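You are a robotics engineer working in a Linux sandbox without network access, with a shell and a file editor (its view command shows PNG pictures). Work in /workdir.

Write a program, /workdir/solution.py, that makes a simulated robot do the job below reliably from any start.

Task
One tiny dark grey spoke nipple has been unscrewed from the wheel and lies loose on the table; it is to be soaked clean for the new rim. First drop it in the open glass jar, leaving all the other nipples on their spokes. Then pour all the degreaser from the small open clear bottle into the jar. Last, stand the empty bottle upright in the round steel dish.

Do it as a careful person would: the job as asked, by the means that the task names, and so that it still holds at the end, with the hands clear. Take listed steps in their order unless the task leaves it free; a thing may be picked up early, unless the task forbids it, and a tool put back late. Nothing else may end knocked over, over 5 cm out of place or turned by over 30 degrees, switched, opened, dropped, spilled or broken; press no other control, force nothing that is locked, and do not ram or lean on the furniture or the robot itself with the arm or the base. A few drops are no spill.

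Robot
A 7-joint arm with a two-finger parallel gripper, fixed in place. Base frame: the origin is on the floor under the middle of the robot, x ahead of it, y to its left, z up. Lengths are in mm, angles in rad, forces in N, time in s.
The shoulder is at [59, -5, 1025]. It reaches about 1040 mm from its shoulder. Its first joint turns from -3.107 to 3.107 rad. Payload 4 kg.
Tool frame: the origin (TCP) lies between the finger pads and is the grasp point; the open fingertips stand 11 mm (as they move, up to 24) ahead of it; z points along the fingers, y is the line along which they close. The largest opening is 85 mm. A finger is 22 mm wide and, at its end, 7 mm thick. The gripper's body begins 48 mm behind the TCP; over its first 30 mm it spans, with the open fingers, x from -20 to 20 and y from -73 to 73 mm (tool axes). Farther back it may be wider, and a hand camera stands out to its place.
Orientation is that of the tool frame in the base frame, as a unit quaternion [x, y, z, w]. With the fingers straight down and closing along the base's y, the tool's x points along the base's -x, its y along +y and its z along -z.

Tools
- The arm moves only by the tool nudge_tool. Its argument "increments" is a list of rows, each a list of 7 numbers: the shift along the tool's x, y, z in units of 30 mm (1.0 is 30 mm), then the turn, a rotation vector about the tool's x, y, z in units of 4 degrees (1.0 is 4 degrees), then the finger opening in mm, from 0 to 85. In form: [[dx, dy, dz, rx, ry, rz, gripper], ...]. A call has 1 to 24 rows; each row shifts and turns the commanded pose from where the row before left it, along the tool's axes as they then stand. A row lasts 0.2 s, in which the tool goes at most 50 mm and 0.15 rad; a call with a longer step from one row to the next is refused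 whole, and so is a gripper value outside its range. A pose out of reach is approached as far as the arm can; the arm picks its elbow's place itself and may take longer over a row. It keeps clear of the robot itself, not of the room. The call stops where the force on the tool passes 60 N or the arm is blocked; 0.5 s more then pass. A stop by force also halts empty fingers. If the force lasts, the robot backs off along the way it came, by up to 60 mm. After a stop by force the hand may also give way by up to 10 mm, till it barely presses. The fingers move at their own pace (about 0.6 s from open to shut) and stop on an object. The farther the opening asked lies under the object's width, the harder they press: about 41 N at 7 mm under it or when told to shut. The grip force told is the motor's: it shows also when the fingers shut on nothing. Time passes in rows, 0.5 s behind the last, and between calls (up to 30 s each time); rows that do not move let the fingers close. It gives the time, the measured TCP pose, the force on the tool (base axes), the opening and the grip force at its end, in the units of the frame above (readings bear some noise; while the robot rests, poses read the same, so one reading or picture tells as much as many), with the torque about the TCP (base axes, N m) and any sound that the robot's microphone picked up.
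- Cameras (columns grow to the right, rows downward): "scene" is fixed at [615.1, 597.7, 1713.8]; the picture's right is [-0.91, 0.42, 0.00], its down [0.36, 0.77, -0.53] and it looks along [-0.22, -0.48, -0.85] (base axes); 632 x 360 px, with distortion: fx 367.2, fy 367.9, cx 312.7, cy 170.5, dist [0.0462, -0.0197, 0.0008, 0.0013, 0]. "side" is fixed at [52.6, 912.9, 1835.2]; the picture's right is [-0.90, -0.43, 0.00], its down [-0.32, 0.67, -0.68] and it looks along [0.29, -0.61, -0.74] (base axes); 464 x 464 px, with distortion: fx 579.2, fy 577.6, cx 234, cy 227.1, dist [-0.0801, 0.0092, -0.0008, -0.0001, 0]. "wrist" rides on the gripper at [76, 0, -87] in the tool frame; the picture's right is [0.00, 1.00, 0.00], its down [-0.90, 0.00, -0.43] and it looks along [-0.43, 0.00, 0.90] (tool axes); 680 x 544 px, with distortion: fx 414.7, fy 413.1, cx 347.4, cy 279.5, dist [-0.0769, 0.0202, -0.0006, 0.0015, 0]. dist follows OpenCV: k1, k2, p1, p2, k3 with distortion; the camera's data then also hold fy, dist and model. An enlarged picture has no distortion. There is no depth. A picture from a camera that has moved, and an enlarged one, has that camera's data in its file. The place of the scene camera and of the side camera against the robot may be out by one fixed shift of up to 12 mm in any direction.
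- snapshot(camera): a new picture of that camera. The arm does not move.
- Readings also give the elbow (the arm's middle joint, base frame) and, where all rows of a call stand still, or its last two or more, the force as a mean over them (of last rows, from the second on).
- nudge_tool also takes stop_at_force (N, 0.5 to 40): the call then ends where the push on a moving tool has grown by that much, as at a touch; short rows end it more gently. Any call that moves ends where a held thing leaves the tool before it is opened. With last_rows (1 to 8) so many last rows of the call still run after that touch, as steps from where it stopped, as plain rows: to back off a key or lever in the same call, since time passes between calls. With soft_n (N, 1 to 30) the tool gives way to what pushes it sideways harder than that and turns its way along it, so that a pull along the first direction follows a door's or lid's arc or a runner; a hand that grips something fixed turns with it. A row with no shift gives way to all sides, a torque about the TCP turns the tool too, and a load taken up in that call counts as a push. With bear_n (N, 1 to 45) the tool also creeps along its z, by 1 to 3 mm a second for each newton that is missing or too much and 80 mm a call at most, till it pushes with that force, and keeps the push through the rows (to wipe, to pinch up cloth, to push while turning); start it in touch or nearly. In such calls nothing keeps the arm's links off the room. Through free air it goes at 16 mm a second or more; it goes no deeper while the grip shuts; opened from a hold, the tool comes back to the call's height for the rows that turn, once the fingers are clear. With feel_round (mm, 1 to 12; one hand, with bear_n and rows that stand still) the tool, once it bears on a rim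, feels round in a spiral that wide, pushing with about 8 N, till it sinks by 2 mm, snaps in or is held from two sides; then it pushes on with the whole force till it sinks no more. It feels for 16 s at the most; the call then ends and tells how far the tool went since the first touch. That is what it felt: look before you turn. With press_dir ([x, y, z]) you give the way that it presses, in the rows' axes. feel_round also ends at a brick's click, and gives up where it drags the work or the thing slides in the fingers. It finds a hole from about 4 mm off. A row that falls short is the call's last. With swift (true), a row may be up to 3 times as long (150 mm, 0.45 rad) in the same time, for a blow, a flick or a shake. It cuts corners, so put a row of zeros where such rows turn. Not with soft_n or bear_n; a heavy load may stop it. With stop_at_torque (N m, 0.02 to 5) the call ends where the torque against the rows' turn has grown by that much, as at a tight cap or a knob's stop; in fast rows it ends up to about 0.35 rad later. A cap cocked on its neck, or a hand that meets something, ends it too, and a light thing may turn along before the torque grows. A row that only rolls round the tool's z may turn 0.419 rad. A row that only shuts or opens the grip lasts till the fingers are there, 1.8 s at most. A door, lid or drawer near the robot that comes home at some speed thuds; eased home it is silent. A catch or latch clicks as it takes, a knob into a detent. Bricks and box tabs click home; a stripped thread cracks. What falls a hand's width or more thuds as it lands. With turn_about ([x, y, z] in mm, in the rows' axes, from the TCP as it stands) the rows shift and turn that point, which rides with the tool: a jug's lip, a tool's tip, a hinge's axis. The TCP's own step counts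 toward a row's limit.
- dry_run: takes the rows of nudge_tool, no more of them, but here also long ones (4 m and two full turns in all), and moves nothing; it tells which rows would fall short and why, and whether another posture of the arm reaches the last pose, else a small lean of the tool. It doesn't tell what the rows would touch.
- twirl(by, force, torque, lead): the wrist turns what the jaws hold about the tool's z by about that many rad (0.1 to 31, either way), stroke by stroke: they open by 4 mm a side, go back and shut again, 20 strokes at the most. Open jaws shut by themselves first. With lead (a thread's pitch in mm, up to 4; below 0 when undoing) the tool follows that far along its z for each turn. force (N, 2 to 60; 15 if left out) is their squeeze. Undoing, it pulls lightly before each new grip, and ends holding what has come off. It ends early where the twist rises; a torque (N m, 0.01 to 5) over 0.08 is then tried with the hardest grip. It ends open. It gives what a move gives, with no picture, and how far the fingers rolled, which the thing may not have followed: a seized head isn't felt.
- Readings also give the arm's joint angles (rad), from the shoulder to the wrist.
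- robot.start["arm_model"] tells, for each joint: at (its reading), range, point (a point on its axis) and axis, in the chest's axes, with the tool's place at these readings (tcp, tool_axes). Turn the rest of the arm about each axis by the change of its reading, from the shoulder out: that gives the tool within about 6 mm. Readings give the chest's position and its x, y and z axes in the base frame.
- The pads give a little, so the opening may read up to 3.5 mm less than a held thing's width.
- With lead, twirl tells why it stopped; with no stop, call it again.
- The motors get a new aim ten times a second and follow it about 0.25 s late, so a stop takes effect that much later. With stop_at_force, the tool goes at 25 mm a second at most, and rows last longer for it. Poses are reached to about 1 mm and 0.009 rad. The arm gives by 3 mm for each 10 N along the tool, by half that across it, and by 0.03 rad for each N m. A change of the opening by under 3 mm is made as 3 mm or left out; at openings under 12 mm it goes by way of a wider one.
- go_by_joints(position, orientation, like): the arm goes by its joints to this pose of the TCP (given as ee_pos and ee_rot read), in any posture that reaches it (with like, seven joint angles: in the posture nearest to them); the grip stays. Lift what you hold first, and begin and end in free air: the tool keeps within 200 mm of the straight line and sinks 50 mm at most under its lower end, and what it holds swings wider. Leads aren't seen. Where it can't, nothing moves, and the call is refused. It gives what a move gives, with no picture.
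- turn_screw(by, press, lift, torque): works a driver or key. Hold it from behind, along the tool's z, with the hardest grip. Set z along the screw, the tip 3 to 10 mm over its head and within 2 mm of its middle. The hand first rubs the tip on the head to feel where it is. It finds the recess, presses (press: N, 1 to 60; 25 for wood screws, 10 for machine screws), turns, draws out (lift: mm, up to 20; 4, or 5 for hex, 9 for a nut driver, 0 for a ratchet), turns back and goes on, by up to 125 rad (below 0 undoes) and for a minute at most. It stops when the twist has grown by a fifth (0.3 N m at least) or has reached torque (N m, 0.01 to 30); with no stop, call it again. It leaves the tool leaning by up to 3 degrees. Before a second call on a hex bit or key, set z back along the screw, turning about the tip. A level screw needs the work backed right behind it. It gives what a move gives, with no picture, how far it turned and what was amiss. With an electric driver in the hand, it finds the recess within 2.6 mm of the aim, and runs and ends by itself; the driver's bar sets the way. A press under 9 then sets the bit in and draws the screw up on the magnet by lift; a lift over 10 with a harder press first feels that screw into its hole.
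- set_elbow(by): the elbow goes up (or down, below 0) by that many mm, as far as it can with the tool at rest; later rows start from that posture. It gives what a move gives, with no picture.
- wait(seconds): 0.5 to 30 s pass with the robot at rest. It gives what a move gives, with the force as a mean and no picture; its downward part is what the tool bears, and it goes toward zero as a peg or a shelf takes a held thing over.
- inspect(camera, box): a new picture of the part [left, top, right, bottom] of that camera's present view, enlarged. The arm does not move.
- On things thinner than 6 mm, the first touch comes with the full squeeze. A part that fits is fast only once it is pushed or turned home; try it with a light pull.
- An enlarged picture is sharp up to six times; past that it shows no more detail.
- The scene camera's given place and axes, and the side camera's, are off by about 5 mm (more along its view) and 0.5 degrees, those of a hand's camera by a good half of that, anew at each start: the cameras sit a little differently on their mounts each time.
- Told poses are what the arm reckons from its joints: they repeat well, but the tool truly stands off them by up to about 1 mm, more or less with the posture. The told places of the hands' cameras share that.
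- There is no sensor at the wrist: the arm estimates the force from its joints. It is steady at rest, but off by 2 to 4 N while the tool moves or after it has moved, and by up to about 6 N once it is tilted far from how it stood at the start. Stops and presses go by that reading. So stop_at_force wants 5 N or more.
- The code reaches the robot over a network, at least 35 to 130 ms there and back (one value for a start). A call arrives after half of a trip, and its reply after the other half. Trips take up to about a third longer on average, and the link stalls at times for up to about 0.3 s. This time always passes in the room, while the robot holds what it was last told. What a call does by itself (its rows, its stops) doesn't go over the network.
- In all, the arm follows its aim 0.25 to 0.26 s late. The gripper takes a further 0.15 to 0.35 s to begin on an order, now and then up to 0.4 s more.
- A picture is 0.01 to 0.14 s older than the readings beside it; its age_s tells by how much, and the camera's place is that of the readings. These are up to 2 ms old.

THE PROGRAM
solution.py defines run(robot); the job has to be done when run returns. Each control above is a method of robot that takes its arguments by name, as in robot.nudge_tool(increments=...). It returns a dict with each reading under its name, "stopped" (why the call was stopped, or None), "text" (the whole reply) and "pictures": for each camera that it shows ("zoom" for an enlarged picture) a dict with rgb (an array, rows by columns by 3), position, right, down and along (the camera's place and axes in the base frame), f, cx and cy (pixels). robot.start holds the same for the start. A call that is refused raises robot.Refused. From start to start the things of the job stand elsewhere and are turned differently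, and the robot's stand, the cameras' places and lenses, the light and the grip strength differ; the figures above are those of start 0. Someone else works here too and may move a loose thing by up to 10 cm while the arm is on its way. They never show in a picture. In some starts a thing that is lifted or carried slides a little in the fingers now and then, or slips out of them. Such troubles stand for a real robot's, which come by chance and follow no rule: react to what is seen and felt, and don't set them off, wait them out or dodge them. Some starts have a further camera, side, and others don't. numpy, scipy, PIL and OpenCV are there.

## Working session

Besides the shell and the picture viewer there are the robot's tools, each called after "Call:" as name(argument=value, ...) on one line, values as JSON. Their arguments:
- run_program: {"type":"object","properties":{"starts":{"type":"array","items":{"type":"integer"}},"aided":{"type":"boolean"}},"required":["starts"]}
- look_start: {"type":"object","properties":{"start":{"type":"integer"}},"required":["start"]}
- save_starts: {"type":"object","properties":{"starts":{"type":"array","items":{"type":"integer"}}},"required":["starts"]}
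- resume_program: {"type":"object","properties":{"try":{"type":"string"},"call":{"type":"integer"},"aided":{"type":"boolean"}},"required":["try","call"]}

Start 0 reads:
time_s: 0.0
ee_pos: [356.5, -119.9, 1157.2]
ee_rot: [0.0, 1.0, 0.0, 0.001]
ft_force: [0.0, 0.0, 0.0]
moment: [0.0, 0.0, 0.0]
width: 85.1
gripper_force: 0.0
joint angles: [-0.253, 0.01, 0.138, 1.494, -0.002, 1.637, -2.751]
elbow: [63.1, -6.9, 1446.2]
chest position: [0.1, 0.1, 1024.6]
chest axes: [[1.0, -0.0002, 0.0], [0.0002, 1.0, 0.0], [0.0, 0.0, 1.0]]
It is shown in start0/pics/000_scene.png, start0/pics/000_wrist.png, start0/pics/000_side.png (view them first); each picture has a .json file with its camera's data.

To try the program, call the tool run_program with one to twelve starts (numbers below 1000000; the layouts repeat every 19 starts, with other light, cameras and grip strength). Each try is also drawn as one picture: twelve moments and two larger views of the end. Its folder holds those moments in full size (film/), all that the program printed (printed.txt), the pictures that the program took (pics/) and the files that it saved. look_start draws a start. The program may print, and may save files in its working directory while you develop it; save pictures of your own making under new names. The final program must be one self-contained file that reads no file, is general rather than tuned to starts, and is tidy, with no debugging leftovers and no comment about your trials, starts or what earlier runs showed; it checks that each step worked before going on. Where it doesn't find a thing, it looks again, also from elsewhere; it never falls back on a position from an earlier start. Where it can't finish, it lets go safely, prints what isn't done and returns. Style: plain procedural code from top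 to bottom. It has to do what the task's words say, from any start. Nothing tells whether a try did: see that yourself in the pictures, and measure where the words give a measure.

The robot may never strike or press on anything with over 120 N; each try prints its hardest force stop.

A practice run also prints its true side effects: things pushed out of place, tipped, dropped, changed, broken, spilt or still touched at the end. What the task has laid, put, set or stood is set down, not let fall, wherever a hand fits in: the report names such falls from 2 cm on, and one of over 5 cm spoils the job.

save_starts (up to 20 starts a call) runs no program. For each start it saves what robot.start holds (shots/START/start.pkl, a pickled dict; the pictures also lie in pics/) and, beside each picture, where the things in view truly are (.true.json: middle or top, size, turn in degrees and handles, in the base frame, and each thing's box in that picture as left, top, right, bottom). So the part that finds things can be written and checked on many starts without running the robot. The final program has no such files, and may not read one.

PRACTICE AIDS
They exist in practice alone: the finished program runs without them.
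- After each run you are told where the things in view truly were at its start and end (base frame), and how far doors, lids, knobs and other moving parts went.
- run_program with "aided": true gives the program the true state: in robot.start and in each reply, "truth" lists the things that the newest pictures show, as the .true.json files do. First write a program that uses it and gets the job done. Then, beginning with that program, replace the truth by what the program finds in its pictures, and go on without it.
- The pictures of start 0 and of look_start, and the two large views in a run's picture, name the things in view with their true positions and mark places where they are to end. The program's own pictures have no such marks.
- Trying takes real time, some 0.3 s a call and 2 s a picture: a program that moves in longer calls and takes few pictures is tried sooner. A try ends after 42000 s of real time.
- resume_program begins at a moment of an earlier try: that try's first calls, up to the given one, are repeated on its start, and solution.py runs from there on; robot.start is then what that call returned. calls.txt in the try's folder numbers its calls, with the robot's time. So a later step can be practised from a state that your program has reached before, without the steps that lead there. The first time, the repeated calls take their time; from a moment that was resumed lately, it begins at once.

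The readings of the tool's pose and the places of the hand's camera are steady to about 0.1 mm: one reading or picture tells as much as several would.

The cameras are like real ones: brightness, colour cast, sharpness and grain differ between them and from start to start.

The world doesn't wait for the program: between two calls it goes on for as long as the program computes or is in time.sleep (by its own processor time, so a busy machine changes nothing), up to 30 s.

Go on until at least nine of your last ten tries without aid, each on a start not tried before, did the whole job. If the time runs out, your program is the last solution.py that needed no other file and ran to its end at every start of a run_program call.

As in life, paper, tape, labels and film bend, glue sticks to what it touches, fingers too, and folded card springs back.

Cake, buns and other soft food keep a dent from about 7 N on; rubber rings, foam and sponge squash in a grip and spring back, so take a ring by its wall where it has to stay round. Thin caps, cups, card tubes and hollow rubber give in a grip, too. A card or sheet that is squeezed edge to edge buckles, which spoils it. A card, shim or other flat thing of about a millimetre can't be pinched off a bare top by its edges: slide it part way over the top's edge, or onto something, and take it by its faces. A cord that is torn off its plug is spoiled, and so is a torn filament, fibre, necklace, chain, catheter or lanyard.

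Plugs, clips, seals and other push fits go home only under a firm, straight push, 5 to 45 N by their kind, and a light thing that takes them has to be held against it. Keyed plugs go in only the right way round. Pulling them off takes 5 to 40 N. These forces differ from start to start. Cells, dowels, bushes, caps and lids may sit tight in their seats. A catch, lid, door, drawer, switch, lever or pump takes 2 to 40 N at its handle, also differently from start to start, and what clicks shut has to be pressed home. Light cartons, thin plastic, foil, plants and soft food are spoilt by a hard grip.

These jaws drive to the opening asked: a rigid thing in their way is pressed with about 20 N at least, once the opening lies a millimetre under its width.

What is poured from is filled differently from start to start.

```bash
cd /workdir; ls -laR . | head -50; cat start0/pics/*.json; nproc; free -g; python3 -c "import cv2, scipy, numpy; print(cv2.__version__, scipy.__version__, numpy.__version__)"
```

```text
.:
total 16
drwxr-xr-x  4 agent agent 4096 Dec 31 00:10 .
drwxr-xr-x 22 root  root  4096 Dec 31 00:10 ..
drwxr-xr-x  2 agent agent 4096 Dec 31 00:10 pics
drwxr-xr-x  3 agent agent 4096 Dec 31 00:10 start0

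./pics:
total 8
drwxr-xr-x 2 agent agent 4096 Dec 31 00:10 .
drwxr-xr-x 4 agent agent 4096 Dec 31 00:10 ..

./start0:
total 12
drwxr-xr-x 3 agent agent 4096 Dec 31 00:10 .
drwxr-xr-x 4 agent agent 4096 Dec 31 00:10 ..
drwxr-xr-x 2 agent agent 4096 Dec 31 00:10 pics

./start0/pics:
total 1156
drwxr-xr-x 2 agent agent   4096 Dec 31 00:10 .
drwxr-xr-x 3 agent agent   4096 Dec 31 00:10 ..
-rw-r--r-- 1 agent agent    273 Jan  1  1970 000_scene.json
-rw-r--r-- 1 agent agent 371491 Jan  1  1970 000_scene.png
-rw-r--r-- 1 agent agent    275 Jan  1  1970 000_side.json
-rw-r--r-- 1 agent agent 349057 Jan  1  1970 000_side.png
-rw-r--r-- 1 agent agent    272 Jan  1  1970 000_wrist.json
-rw-r--r-- 1 agent agent 437816 Jan  1  1970 000_wrist.png
{"position": [615.1, 597.7, 1713.8], "right": [-0.9052, 0.425, 0.0], "down": [0.3609, 0.7686, -0.5283], "along": [-0.2245, -0.4782, -0.8491], "f": 367.2, "cx": 312.7, "cy": 170.5, "fy": 367.9, "dist": [0.0462, -0.0197, 0.0008, 0.0013, 0], "model": "radial", "age_s": 0.031}{"position": [52.6, 912.9, 1835.2], "right": [-0.9039, -0.4278, 0.0], "down": [-0.3156, 0.6668, -0.6751], "along": [0.2888, -0.6102, -0.7378], "f": 579.2, "cx": 234.0, "cy": 227.1, "fy": 577.6, "dist": [-0.0801, 0.0092, -0.0008, -0.0001, 0], "model": "radial", "age_s": 0.05}{"position": [279.5, -120.1, 1242.6], "right": [-0.0005, 1.0, 0.0009], "down": [0.9021, 0.0001, 0.4315], "along": [0.4315, 0.001, -0.9021], "f": 414.7, "cx": 347.4, "cy": 279.5, "fy": 413.1, "dist": [-0.0769, 0.0202, -0.0006, 0.0015, 0], "model": "radial", "age_s": 0.025}2
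               total        used        free      shared  buff/cache   available
Mem:               3           0           3           0           0           3
Swap:              0           0           0
4.12.0 1.16.1 2.3.5
```

View /workdir/start0/pics/000_scene.png

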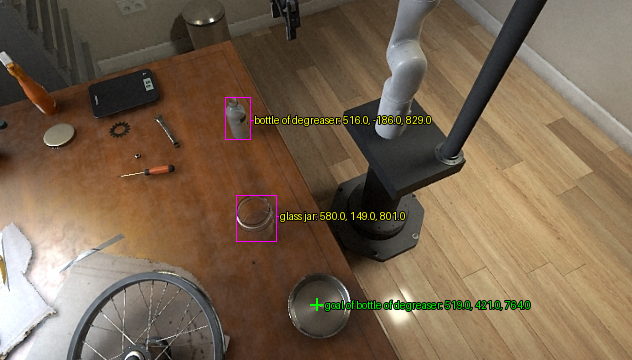

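View /workdir/start0/pics/000_wrist.png

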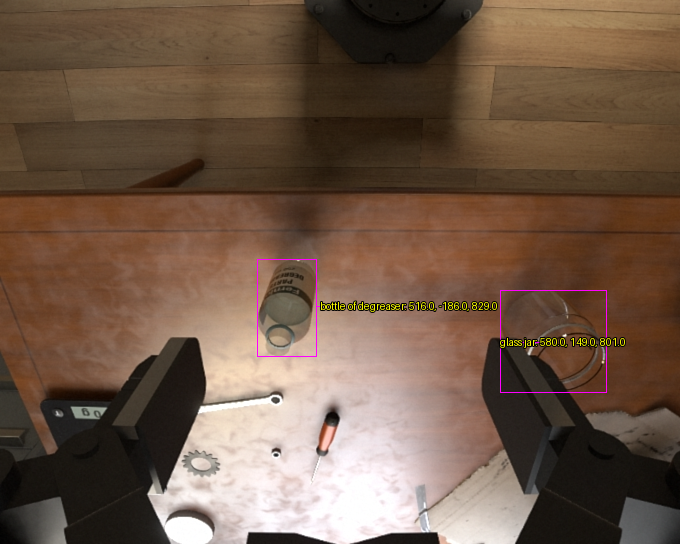

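View /workdir/start0/pics/000_side.png

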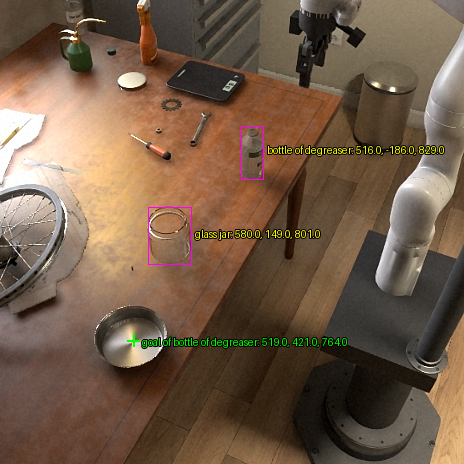

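Call:
save_starts(starts=[0,1,2,3,4,5,6,7,8,9,10,11,12,13,14,15,16,17,18,19])

```text
shots/0: start.pkl, pics/000_scene.true.json, pics/000_wrist.true.json, pics/000_side.true.json
shots/1: start.pkl, pics/000_scene.true.json, pics/000_wrist.true.json, pics/000_side.true.json
shots/2: start.pkl, pics/000_scene.true.json, pics/000_wrist.true.json, pics/000_side.true.json
shots/3: start.pkl, pics/000_scene.true.json, pics/000_wrist.true.json, pics/000_side.true.json
shots/4: start.pkl, pics/000_scene.true.json, pics/000_wrist.true.json, pics/000_side.true.json
shots/5: start.pkl, pics/000_scene.true.json, pics/000_wrist.true.json, pics/000_side.true.json
shots/6: start.pkl, pics/000_scene.true.json, pics/000_wrist.true.json, pics/000_side.true.json
shots/7: start.pkl, pics/000_scene.true.json, pics/000_wrist.true.json, pics/000_side.true.json
shots/8: start.pkl, pics/000_scene.true.json, pics/000_wrist.true.json, pics/000_side.true.json
shots/9: start.pkl, pics/000_scene.true.json, pics/000_wrist.true.json, pics/000_side.true.json
shots/10: start.pkl, pics/000_scene.true.json, pics/000_wrist.true.json, pics/000_side.true.json
shots/11: start.pkl, pics/000_scene.true.json, pics/000_wrist.true.json, pics/000_side.true.json
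shots/12: start.pkl, pics/000_scene.true.json, pics/000_wrist.true.json, pics/000_side.true.json
shots/13: start.pkl, pics/000_scene.true.json, pics/000_wrist.true.json, pics/000_side.true.json
shots/14: start.pkl, pics/000_scene.true.json, pics/000_wrist.true.json, pics/000_side.true.json
shots/15: start.pkl, pics/000_scene.true.json, pics/000_wrist.true.json, pics/000_side.true.json
shots/16: start.pkl, pics/000_scene.true.json, pics/000_wrist.true.json, pics/000_side.true.json
shots/17: start.pkl, pics/000_scene.true.json, pics/000_wrist.true.json, pics/000_side.true.json
shots/18: start.pkl, pics/000_scene.true.json, pics/000_wrist.true.json, pics/000_side.true.json
shots/19: start.pkl, pics/000_scene.true.json, pics/000_wrist.true.json, pics/000_side.true.json
```

```bash
cd /workdir; ls -R shots/0; cat shots/0/pics/*.true.json; python3 - <<'E'
import pickle
s=pickle.load(open('shots/0/start.pkl','rb'))
for k,v in s.items():
    if k=='pictures':
        for c,p in v.items(): print(c,{a:(b if a!='rgb' else b.shape) for a,b in p.items()})
    else: print(k,repr(v))
E
```

```text
shots/0:
pics
start.pkl

shots/0/pics:
000_scene.json
000_scene.png
000_scene.true.json
000_side.json
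000_side.png
000_side.true.json
000_wrist.json
000_wrist.png
000_wrist.true.json
{"time_s": 0.0, "things": [{"name": "glass jar", "centre": [580.0, 149.0, 801.0], "size": [100.0, 100.0, 103.0], "yaw": 30.0, "tilt": 0, "foot_top_z": [750.0, 853.0], "box": [236, 195, 276, 241]}, {"name": "bottle of degreaser", "centre": [516.0, -186.0, 829.0], "size": [58.0, 58.0, 158.0], "yaw": -73.0, "tilt": 0, "foot_top_z": [750.0, 908.0], "box": [225, 97, 250, 139]}, {"name": "nipple dish", "top": [519.0, 421.0, 764.0], "size": [94.0, 94.0], "yaw": 142.0}]}{"time_s": 0.0, "things": [{"name": "glass jar", "centre": [580.0, 149.0, 801.0], "size": [100.0, 100.0, 103.0], "yaw": 30.0, "tilt": 0, "foot_top_z": [750.0, 853.0], "box": [148, 207, 191, 264]}, {"name": "bottle of degreaser", "centre": [516.0, -186.0, 829.0], "size": [58.0, 58.0, 158.0], "yaw": -73.0, "tilt": 0, "foot_top_z": [750.0, 908.0], "box": [241, 126, 263, 179]}, {"name": "nipple dish", "top": [519.0, 421.0, 764.0], "size": [94.0, 94.0], "yaw": 142.0}]}{"time_s": 0.0, "things": [{"name": "glass jar", "centre": [580.0, 149.0, 801.0], "size": [100.0, 100.0, 103.0], "yaw": 30.0, "tilt": 0, "foot_top_z": [750.0, 853.0], "box": [500, 290, 606, 392]}, {"name": "bottle of degreaser", "centre": [516.0, -186.0, 829.0], "size": [58.0, 58.0, 158.0], "yaw": -73.0, "tilt": 0, "foot_top_z": [750.0, 908.0], "box": [257, 259, 316, 356]}, {"name": "nipple dish", "top": [519.0, 421.0, 764.0], "size": [94.0, 94.0], "yaw": 142.0}]}stopped None
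text 'time_s: 0.0\nee_pos: [356.5, -119.9, 1157.2]\nee_rot: [0.0, 1.0, 0.0, 0.001]\nft_force: [0.0, 0.0, 0.0]\nmoment: [0.0, 0.0, 0.0]\nwidth: 85.1\ngripper_force: 0.0\njoint angles: [-0.253, 0.01, 0.138, 1.494, -0.002, 1.637, -2.751]\nelbow: [63.1, -6.9, 1446.2]\nchest position: [0.1, 0.1, 1024.6]\nchest axes: [[1.0, -0.0002, 0.0], [0.0002, 1.0, 0.0], [0.0, 0.0, 1.0]]'
time_s 0.0
ee_pos [356.5, -119.9, 1157.2]
ee_rot [0.0, 1.0, 0.0, 0.001]
ft_force [0.0, 0.0, 0.0]
moment [0.0, 0.0, 0.0]
width 85.1
gripper_force 0.0
joint angles [-0.253, 0.01, 0.138, 1.494, -0.002, 1.637, -2.751]
elbow [63.1, -6.9, 1446.2]
chest position [0.1, 0.1, 1024.6]
chest axes [[1.0, -0.0002, 0.0], [0.0002, 1.0, 0.0], [0.0, 0.0, 1.0]]
scene {'position': array([ 615.1,  597.7, 1713.8]), 'right': array([-0.9052,  0.425 ,  0.    ]), 'down': array([ 0.3609,  0.7686, -0.5283]), 'along': array([-0.2245, -0.4782, -0.8491]), 'f': 367.2, 'cx': 312.7, 'cy': 170.5, 'fy': 367.9, 'dist': array([ 0.0462, -0.0197,  0.0008,  0.0013,  0.    ]), 'model': 'radial', 'age_s': 0.031, 'rgb': (360, 632, 3)}
wrist {'position': array([ 279.5, -120.1, 1242.6]), 'right': array([-5.e-04,  1.e+00,  9.e-04]), 'down': array([9.021e-01, 1.000e-04, 4.315e-01]), 'along': array([ 0.4315,  0.001 , -0.9021]), 'f': 414.7, 'cx': 347.4, 'cy': 279.5, 'fy': 413.1, 'dist': array([-0.0769,  0.0202, -0.0006,  0.0015,  0.    ]), 'model': 'radial', 'age_s': 0.025, 'rgb': (544, 680, 3)}
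side {'position': array([  52.6,  912.9, 1835.2]), 'right': array([-0.9039, -0.4278,  0.    ]), 'down': array([-0.3156,  0.6668, -0.6751]), 'along': array([ 0.2888, -0.6102, -0.7378]), 'f': 579.2, 'cx': 234.0, 'cy': 227.1, 'fy': 577.6, 'dist': array([-0.0801,  0.0092, -0.0008, -0.0001,  0.    ]), 'model': 'radial', 'age_s': 0.05, 'rgb': (464, 464, 3)}
arm_model {'at': [-0.25377, 0.00977, 0.13718, 1.49348, -0.00209, 1.63694, -2.75081], 'range': [[-3.05433, 3.05433], [-2.19911, 2.19911], [-3.05433, 3.05433], [0.03491, 2.53073], [-3.05433, 3.05433], [-2.04204, 2.04204], [-3.05433, 3.05433]], 'point': [[60.0, 0.0, -128.4], [58.6, -5.2, 0.0], [59.1, -11.9, 210.4], [63.5, -6.5, 420.7], [258.2, -79.8, 434.8], [356.0, -119.9, 441.9], [356.3, -119.7, 274.5]], 'axis': [[0.0, 0.0, 1.0], [0.251, 0.968, 0.0], [-0.0095, 0.0025, -1.0], [0.381, 0.9246, -0.0013], [-0.9225, 0.38, -0.0675], [0.3808, 0.9247, 0.0008], [-0.0017, -0.0002, 1.0]], 'slides': [False, False, False, False, False, False, False], 'tcp': [356.6, -119.7, 132.4], 'tool_axes': [[-1.0, -0.0001, -0.0017], [-0.0001, 1.0, 0.0002], [0.0017, 0.0002, -1.0]]}
```

```bash
cd /workdir; python3 - <<'E'
import pickle,json,glob,numpy as np,cv2
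for i in range(20):
    s=pickle.load(open(f'shots/{i}/start.pkl','rb'))
    th={}
    for f in glob.glob(f'shots/{i}/pics/*.true.json'):
        for t in json.load(open(f))['things']: th[t['name']]=t
    print(i,s['ee_pos'],s['ee_rot'],s['chest position'],s['arm_model']['point'][1], list(s['pictures']))
    for n,t in th.items(): print('    ',n,t.get('centre',t.get('top')),t['size'],t.get('foot_top_z'),t['yaw'])
    print('    ',[(c,p['rgb'].shape,p['position'].tolist(),p['f']) for c,p in s['pictures'].items()])
for cam in ['scene','side','wrist']:
    ims=[]
    for i in range(20):
        s=pickle.load(open(f'shots/{i}/start.pkl','rb'))
        im=s['pictures'][cam]['rgb'][:,:,::-1].copy() if cam in s['pictures'] else np.zeros((10,10,3),np.uint8)
        ims.append(im)
    H=max(i.shape[0] for i in ims);W=max(i.shape[1] for i in ims)
    for k in range(0,20,6):
        sub=ims[k:k+6]
        M=np.zeros((H*2,W*3,3),np.uint8)
        for j,im in enumerate(sub):
            cv2.putText(im,str(k+j),(5,20),0,0.7,(0,255,255),2)
            M[(j//3)*H:(j//3)*H+im.shape[0],(j%3)*W:(j%3)*W+im.shape[1]]=im
        cv2.imwrite(f'/tmp/m_{cam}_{k}.png',M)
E
```

```text
0 [356.5, -119.9, 1157.2] [0.0, 1.0, 0.0, 0.001] [0.1, 0.1, 1024.6] [58.6, -5.2, 0.0] ['scene', 'wrist', 'side']
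     glass jar [580.0, 149.0, 801.0] [100.0, 100.0, 103.0] [750.0, 853.0] 30.0
     bottle of degreaser [516.0, -186.0, 829.0] [58.0, 58.0, 158.0] [750.0, 908.0] -73.0
     nipple dish [519.0, 421.0, 764.0] [94.0, 94.0] None 142.0
     [('scene', (360, 632, 3), [615.1, 597.7, 1713.8], 367.2), ('wrist', (544, 680, 3), [279.5, -120.1, 1242.6], 414.7), ('side', (464, 464, 3), [52.6, 912.9, 1835.2], 579.2)]
1 [373.3, 269.4, 1155.4] [0.0, 1.0, 0.0, 0.0] [-0.1, -0.1, 1024.8] [63.4, -4.2, 0.0] ['scene', 'wrist', 'side']
     spoke nipple [579.0, 85.0, 757.0] [6.0, 6.0, 14.0] [750.0, 764.0] -9.0
     glass jar [484.0, 206.0, 801.0] [100.0, 100.0, 103.0] [750.0, 853.0] 78.0
     bottle of degreaser [625.0, -29.0, 829.0] [58.0, 58.0, 158.0] [750.0, 908.0] 34.0
     nipple dish [484.0, 446.0, 764.0] [94.0, 94.0] None -140.0
     steel parts dish [484.0, 446.0, 771.0] [150.0, 146.0, 42.0] [750.0, 792.0] -140.0
     [('scene', (360, 632, 3), [728.3, -330.2, 1571.8], 409.1), ('wrist', (544, 680, 3), [297.1, 268.9, 1241.1], 414.7), ('side', (464, 464, 3), [904.5, 431.4, 1655.9], 495.1)]
2 [314.6, 206.6, 1210.3] [0.0, 1.0, 0.001, 0.001] [0.2, -0.1, 1024.8] [63.3, -4.2, 0.0] ['scene', 'wrist', 'side']
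     spoke nipple [458.0, 374.0, 757.0] [6.0, 6.0, 14.0] [750.0, 764.0] 120.0
     glass jar [527.0, 162.0, 801.0] [100.0, 100.0, 103.0] [750.0, 853.0] -156.0
     bottle of degreaser [468.0, -217.0, 829.0] [58.0, 58.0, 158.0] [750.0, 908.0] 133.0
     nipple dish [521.0, 518.0, 764.0] [94.0, 94.0] None 154.0
     [('scene', (360, 632, 3), [825.0, 527.3, 1749.2], 395.5), ('wrist', (544, 680, 3), [238.5, 206.5, 1296.1], 414.7), ('side', (464, 464, 3), [916.1, -402.4, 1586.2], 385.7)]
3 [341.9, 156.3, 1131.6] [0.0, 1.0, 0.0, 0.001] [0.0, 0.0, 1024.8] [61.6, -5.1, 0.0] ['scene', 'wrist', 'side']
     spoke nipple [420.0, 119.0, 757.0] [6.0, 6.0, 14.0] [750.0, 764.0] -60.0
     glass jar [552.0, -98.0, 801.0] [100.0, 100.0, 103.0] [750.0, 853.0] 3.0
     bottle of degreaser [643.0, -285.0, 829.0] [58.0, 58.0, 158.0] [750.0, 908.0] 4.0
     nipple dish [466.0, 510.0, 764.0] [94.0, 94.0] None -98.0
     [('scene', (360, 632, 3), [1050.1, -10.4, 1699.5], 500.2), ('wrist', (544, 680, 3), [265.1, 156.3, 1217.3], 414.7), ('side', (464, 464, 3), [785.8, 653.0, 1699.6], 395.7)]
4 [296.0, -232.4, 1197.8] [0.0, 1.0, 0.0, 0.0] [0.0, -0.0, 1024.7] [58.0, -5.0, 0.0] ['scene', 'wrist', 'side']
     spoke nipple [558.0, 174.0, 757.0] [6.0, 6.0, 14.0] [750.0, 764.0] -11.0
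     glass jar [477.0, -3.0, 801.0] [100.0, 100.0, 103.0] [750.0, 853.0] -84.0
     bottle of degreaser [422.0, -238.0, 829.0] [58.0, 58.0, 158.0] [750.0, 908.0] -63.0
     nipple dish [422.0, 265.0, 764.0] [94.0, 94.0] None -61.0
     [('scene', (360, 632, 3), [75.8, 598.9, 1507.8], 370.2), ('wrist', (544, 680, 3), [219.6, -232.9, 1283.4], 414.7), ('side', (464, 464, 3), [784.3, 514.7, 1508.1], 454.9)]
5 [371.2, -62.0, 1179.3] [0.0, 1.0, 0.0, 0.0] [-0.0, -0.0, 1025.1] [55.6, 3.1, 0.0] ['scene', 'wrist', 'side']
     spoke nipple [397.0, 133.0, 757.0] [6.0, 6.0, 14.0] [750.0, 764.0] -128.0
     glass jar [508.0, 105.0, 801.0] [100.0, 100.0, 103.0] [750.0, 853.0] -59.0
     bottle of degreaser [632.0, -160.0, 829.0] [58.0, 58.0, 158.0] [750.0, 908.0] -28.0
     nipple dish [480.0, 424.0, 764.0] [94.0, 94.0] None -8.0
     [('scene', (360, 632, 3), [742.4, 567.6, 1665.7], 400.5), ('wrist', (544, 680, 3), [294.6, -61.4, 1265.1], 414.7), ('side', (464, 464, 3), [944.1, -7.9, 1665.7], 429.9)]
6 [360.4, 109.2, 1134.0] [0.0, 1.0, 0.0, 0.001] [0.0, 0.0, 1024.9] [64.6, 2.7, 0.0] ['scene', 'wrist', 'side']
     spoke nipple [594.0, 21.0, 757.0] [6.0, 6.0, 14.0] [750.0, 764.0] -98.0
     glass jar [582.0, 168.0, 801.0] [100.0, 100.0, 103.0] [750.0, 853.0] -110.0
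     bottle of degreaser [432.0, -225.0, 829.0] [58.0, 58.0, 158.0] [750.0, 908.0] 4.0
     nipple dish [522.0, 640.0, 764.0] [94.0, 94.0] None 29.0
     [('scene', (360, 632, 3), [953.4, 819.5, 1560.1], 413.5), ('wrist', (544, 680, 3), [284.0, 109.8, 1219.6], 414.7), ('side', (464, 464, 3), [58.6, 935.4, 1560.3], 437.1)]
7 [262.5, 342.9, 1103.5] [-0.001, 1.0, 0.0, -0.001] [0.1, 0.1, 1024.6] [64.6, -2.8, 0.0] ['scene', 'wrist', 'side']
     spoke nipple [433.0, 283.0, 757.0] [6.0, 6.0, 14.0] [750.0, 764.0] -57.0
     glass jar [537.0, 134.0, 801.0] [100.0, 100.0, 103.0] [750.0, 853.0] -9.0
     bottle of degreaser [561.0, -8.0, 829.0] [58.0, 58.0, 158.0] [750.0, 908.0] 113.0
     nipple dish [427.0, 535.0, 764.0] [94.0, 94.0] None 172.0
     steel parts dish [427.0, 535.0, 771.0] [150.0, 146.0, 42.0] [750.0, 792.0] 172.0
     [('scene', (360, 632, 3), [1100.9, -16.9, 1421.7], 502.1), ('wrist', (544, 680, 3), [186.3, 342.1, 1189.4], 414.7), ('side', (464, 464, 3), [653.4, 941.0, 1421.2], 433.9)]
8 [210.4, 311.4, 1175.4] [-0.001, 1.0, 0.0, 0.0] [0.1, -0.0, 1024.7] [64.9, -2.3, 0.0] ['scene', 'wrist', 'side']
     spoke nipple [486.0, 221.0, 757.0] [6.0, 6.0, 14.0] [750.0, 764.0] 156.0
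     glass jar [492.0, -23.0, 801.0] [100.0, 100.0, 103.0] [750.0, 853.0] 19.0
     bottle of degreaser [449.0, -266.0, 829.0] [58.0, 58.0, 158.0] [750.0, 908.0] -147.0
     nipple dish [527.0, 555.0, 764.0] [94.0, 94.0] None 33.0
     [('scene', (360, 632, 3), [404.2, 952.3, 1535.9], 314.0), ('wrist', (544, 680, 3), [134.8, 311.2, 1261.3], 414.7), ('side', (464, 464, 3), [897.1, -357.6, 1650.3], 367.7)]
9 [399.1, 226.3, 1163.2] [0.0, 1.0, 0.0, 0.0] [0.1, -0.1, 1024.8] [62.3, -4.9, 0.0] ['scene', 'wrist', 'side']
     spoke nipple [561.0, 185.0, 757.0] [6.0, 6.0, 14.0] [750.0, 764.0] 43.0
     glass jar [690.0, 67.0, 801.0] [100.0, 100.0, 103.0] [750.0, 853.0] -31.0
     bottle of degreaser [579.0, -98.0, 829.0] [58.0, 58.0, 158.0] [750.0, 908.0] -151.0
     nipple dish [623.0, 290.0, 764.0] [94.0, 94.0] None -93.0
     [('scene', (360, 632, 3), [702.0, 553.2, 1604.5], 420.5), ('wrist', (544, 680, 3), [322.6, 225.9, 1249.0], 414.7), ('side', (464, 464, 3), [799.3, -468.2, 1454.8], 513.4)]
10 [279.1, 252.2, 1183.3] [0.0, 1.0, 0.0, 0.0] [-0.1, 0.1, 1024.8] [64.0, -3.5, 0.0] ['scene', 'wrist', 'side']
     spoke nipple [422.0, 181.0, 757.0] [6.0, 6.0, 14.0] [750.0, 764.0] -122.0
     glass jar [502.0, 81.0, 801.0] [100.0, 100.0, 103.0] [750.0, 853.0] 55.0
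     bottle of degreaser [509.0, -102.0, 829.0] [58.0, 58.0, 158.0] [750.0, 908.0] -122.0
     nipple dish [549.0, 455.0, 764.0] [94.0, 94.0] None -61.0
     [('scene', (360, 632, 3), [783.2, 639.5, 1614.9], 359.3), ('wrist', (544, 680, 3), [202.7, 251.7, 1268.8], 414.7), ('side', (464, 464, 3), [677.5, -355.9, 1621.3], 482.5)]
11 [274.0, 257.3, 1190.9] [0.0, 1.0, 0.0, 0.0] [-0.0, 0.0, 1024.8] [64.3, -3.3, 0.0] ['scene', 'wrist', 'side']
     glass jar [697.0, -62.0, 801.0] [100.0, 100.0, 103.0] [750.0, 853.0] 62.0
     bottle of degreaser [574.0, -160.0, 829.0] [58.0, 58.0, 158.0] [750.0, 908.0] 114.0
     nipple dish [568.0, 487.0, 764.0] [94.0, 94.0] None 37.0
     [('scene', (360, 632, 3), [1053.0, 482.9, 1628.1], 431.8), ('wrist', (544, 680, 3), [198.1, 256.9, 1276.7], 414.7), ('side', (464, 464, 3), [841.4, -387.9, 1591.2], 410.9)]
12 [221.3, 304.2, 1125.2] [0.0, 1.0, 0.0, 0.0] [0.1, -0.1, 1024.9] [64.7, -2.7, 0.0] ['scene', 'wrist', 'side']
     glass jar [506.0, 51.0, 801.0] [100.0, 100.0, 103.0] [750.0, 853.0] -6.0
     bottle of degreaser [611.0, 2.0, 829.0] [58.0, 58.0, 158.0] [750.0, 908.0] 180.0
     nipple dish [584.0, 447.0, 764.0] [94.0, 94.0] None -90.0
     [('scene', (360, 632, 3), [758.3, 718.6, 1551.0], 343.1), ('wrist', (544, 680, 3), [145.4, 304.3, 1210.5], 414.7), ('side', (464, 464, 3), [930.3, -108.1, 1550.8], 447.2)]
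13 [294.5, 234.2, 1211.3] [0.0, 1.0, 0.0, 0.0] [0.0, -0.1, 1024.7] [63.8, -3.8, 0.0] ['scene', 'wrist', 'side']
     glass jar [696.0, -6.0, 801.0] [100.0, 100.0, 103.0] [750.0, 853.0] 89.0
     bottle of degreaser [562.0, 49.0, 829.0] [58.0, 58.0, 158.0] [750.0, 908.0] -75.0
     nipple dish [528.0, 446.0, 764.0] [94.0, 94.0] None 176.0
     [('scene', (360, 632, 3), [1011.6, 668.1, 1477.9], 432.0), ('wrist', (544, 680, 3), [217.9, 234.5, 1297.1], 414.7), ('side', (464, 464, 3), [558.8, 1168.9, 1707.3], 579.2)]
14 [216.1, 307.8, 1180.9] [0.0, 1.0, 0.001, -0.001] [0.0, 0.1, 1024.9] [64.8, -2.3, 0.0] ['scene', 'wrist', 'side']
     spoke nipple [510.0, 333.0, 757.0] [6.0, 6.0, 14.0] [750.0, 764.0] -75.0
     glass jar [517.0, 151.0, 801.0] [100.0, 100.0, 103.0] [750.0, 853.0] -65.0
     bottle of degreaser [613.0, -19.0, 829.0] [58.0, 58.0, 158.0] [750.0, 908.0] 164.0
     nipple dish [557.0, 551.0, 764.0] [94.0, 94.0] None 97.0
     [('scene', (360, 632, 3), [475.6, -419.0, 1569.5], 433.0), ('wrist', (544, 680, 3), [140.1, 307.2, 1266.7], 414.7), ('side', (464, 464, 3), [385.9, 948.3, 1510.5], 411.3)]
15 [424.4, -175.7, 1147.5] [0.0, 1.0, 0.0, 0.0] [-0.0, 0.1, 1024.7] [59.5, -5.3, 0.0] ['scene', 'wrist', 'side']
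     spoke nipple [514.0, 195.0, 757.0] [6.0, 6.0, 14.0] [750.0, 764.0] 12.0
     glass jar [476.0, 72.0, 801.0] [100.0, 100.0, 103.0] [750.0, 853.0] 17.0
     bottle of degreaser [489.0, -69.0, 829.0] [58.0, 58.0, 158.0] [750.0, 908.0] 137.0
     nipple dish [481.0, 381.0, 764.0] [94.0, 94.0] None -32.0
     [('scene', (360, 632, 3), [966.2, 577.5, 1394.0], 406.8), ('wrist', (544, 680, 3), [348.6, -175.7, 1233.1], 414.7), ('side', (464, 464, 3), [893.3, -155.1, 1587.7], 461.0)]
16 [440.4, 86.6, 1135.9] [0.001, 1.0, 0.001, 0.001] [0.0, -0.1, 1024.7] [57.3, -4.7, 0.0] ['scene', 'wrist', 'side']
     spoke nipple [589.0, 55.0, 757.0] [6.0, 6.0, 14.0] [750.0, 764.0] 140.0
     glass jar [680.0, -41.0, 801.0] [100.0, 100.0, 103.0] [750.0, 853.0] 104.0
     bottle of degreaser [551.0, -255.0, 829.0] [58.0, 58.0, 158.0] [750.0, 908.0] -124.0
     nipple dish [609.0, 459.0, 764.0] [94.0, 94.0] None 5.0
     [('scene', (360, 632, 3), [968.9, -486.5, 1512.7], 481.1), ('wrist', (544, 680, 3), [363.7, 87.2, 1221.8], 414.7), ('side', (464, 464, 3), [1343.1, 730.2, 1712.0], 579.2)]
17 [376.1, 15.6, 1144.1] [0.0, 1.0, 0.0, 0.001] [0.0, 0.0, 1024.7] [64.9, 2.1, 0.0] ['scene', 'wrist', 'side']
     spoke nipple [617.0, 274.0, 757.0] [6.0, 6.0, 14.0] [750.0, 764.0] -110.0
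     glass jar [622.0, 76.0, 801.0] [100.0, 100.0, 103.0] [750.0, 853.0] -73.0
     bottle of degreaser [612.0, -307.0, 829.0] [58.0, 58.0, 158.0] [750.0, 908.0] 119.0
     nipple dish [552.0, 493.0, 764.0] [94.0, 94.0] None -81.0
     [('scene', (360, 632, 3), [1011.4, 570.9, 1633.3], 428.2), ('wrist', (544, 680, 3), [299.2, 15.7, 1229.5], 414.7), ('side', (464, 464, 3), [1148.1, -613.1, 1868.0], 567.0)]
18 [392.9, 183.2, 1127.9] [0.0, 1.0, -0.001, 0.001] [0.1, 0.1, 1024.8] [60.1, -5.4, 0.0] ['scene', 'wrist', 'side']
     spoke nipple [550.0, 216.0, 757.0] [6.0, 6.0, 14.0] [750.0, 764.0] 2.0
     glass jar [494.0, 98.0, 801.0] [100.0, 100.0, 103.0] [750.0, 853.0] -63.0
     bottle of degreaser [681.0, 109.0, 829.0] [58.0, 58.0, 158.0] [750.0, 908.0] -74.0
     nipple dish [481.0, 556.0, 764.0] [94.0, 94.0] None -149.0
     [('scene', (360, 632, 3), [959.6, -152.9, 1548.1], 464.0), ('wrist', (544, 680, 3), [316.7, 183.1, 1213.4], 414.7), ('side', (464, 464, 3), [-134.4, 554.0, 1548.4], 412.6)]
19 [373.7, 43.3, 1170.5] [0.0, 1.0, 0.0, 0.0] [-0.0, -0.0, 1024.8] [65.0, 2.1, 0.0] ['scene', 'wrist', 'side']
     spoke nipple [629.0, 246.0, 757.0] [6.0, 6.0, 14.0] [750.0, 764.0] 134.0
     glass jar [580.0, 149.0, 801.0] [100.0, 100.0, 103.0] [750.0, 853.0] 30.0
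     bottle of degreaser [516.0, -186.0, 829.0] [58.0, 58.0, 158.0] [750.0, 908.0] -73.0
     nipple dish [519.0, 421.0, 764.0] [94.0, 94.0] None 142.0
     [('scene', (360, 632, 3), [-78.8, 667.4, 1410.8], 394.4), ('wrist', (544, 680, 3), [297.5, 43.9, 1256.5], 414.7), ('side', (464, 464, 3), [737.4, 768.2, 1513.7], 463.5)]
```

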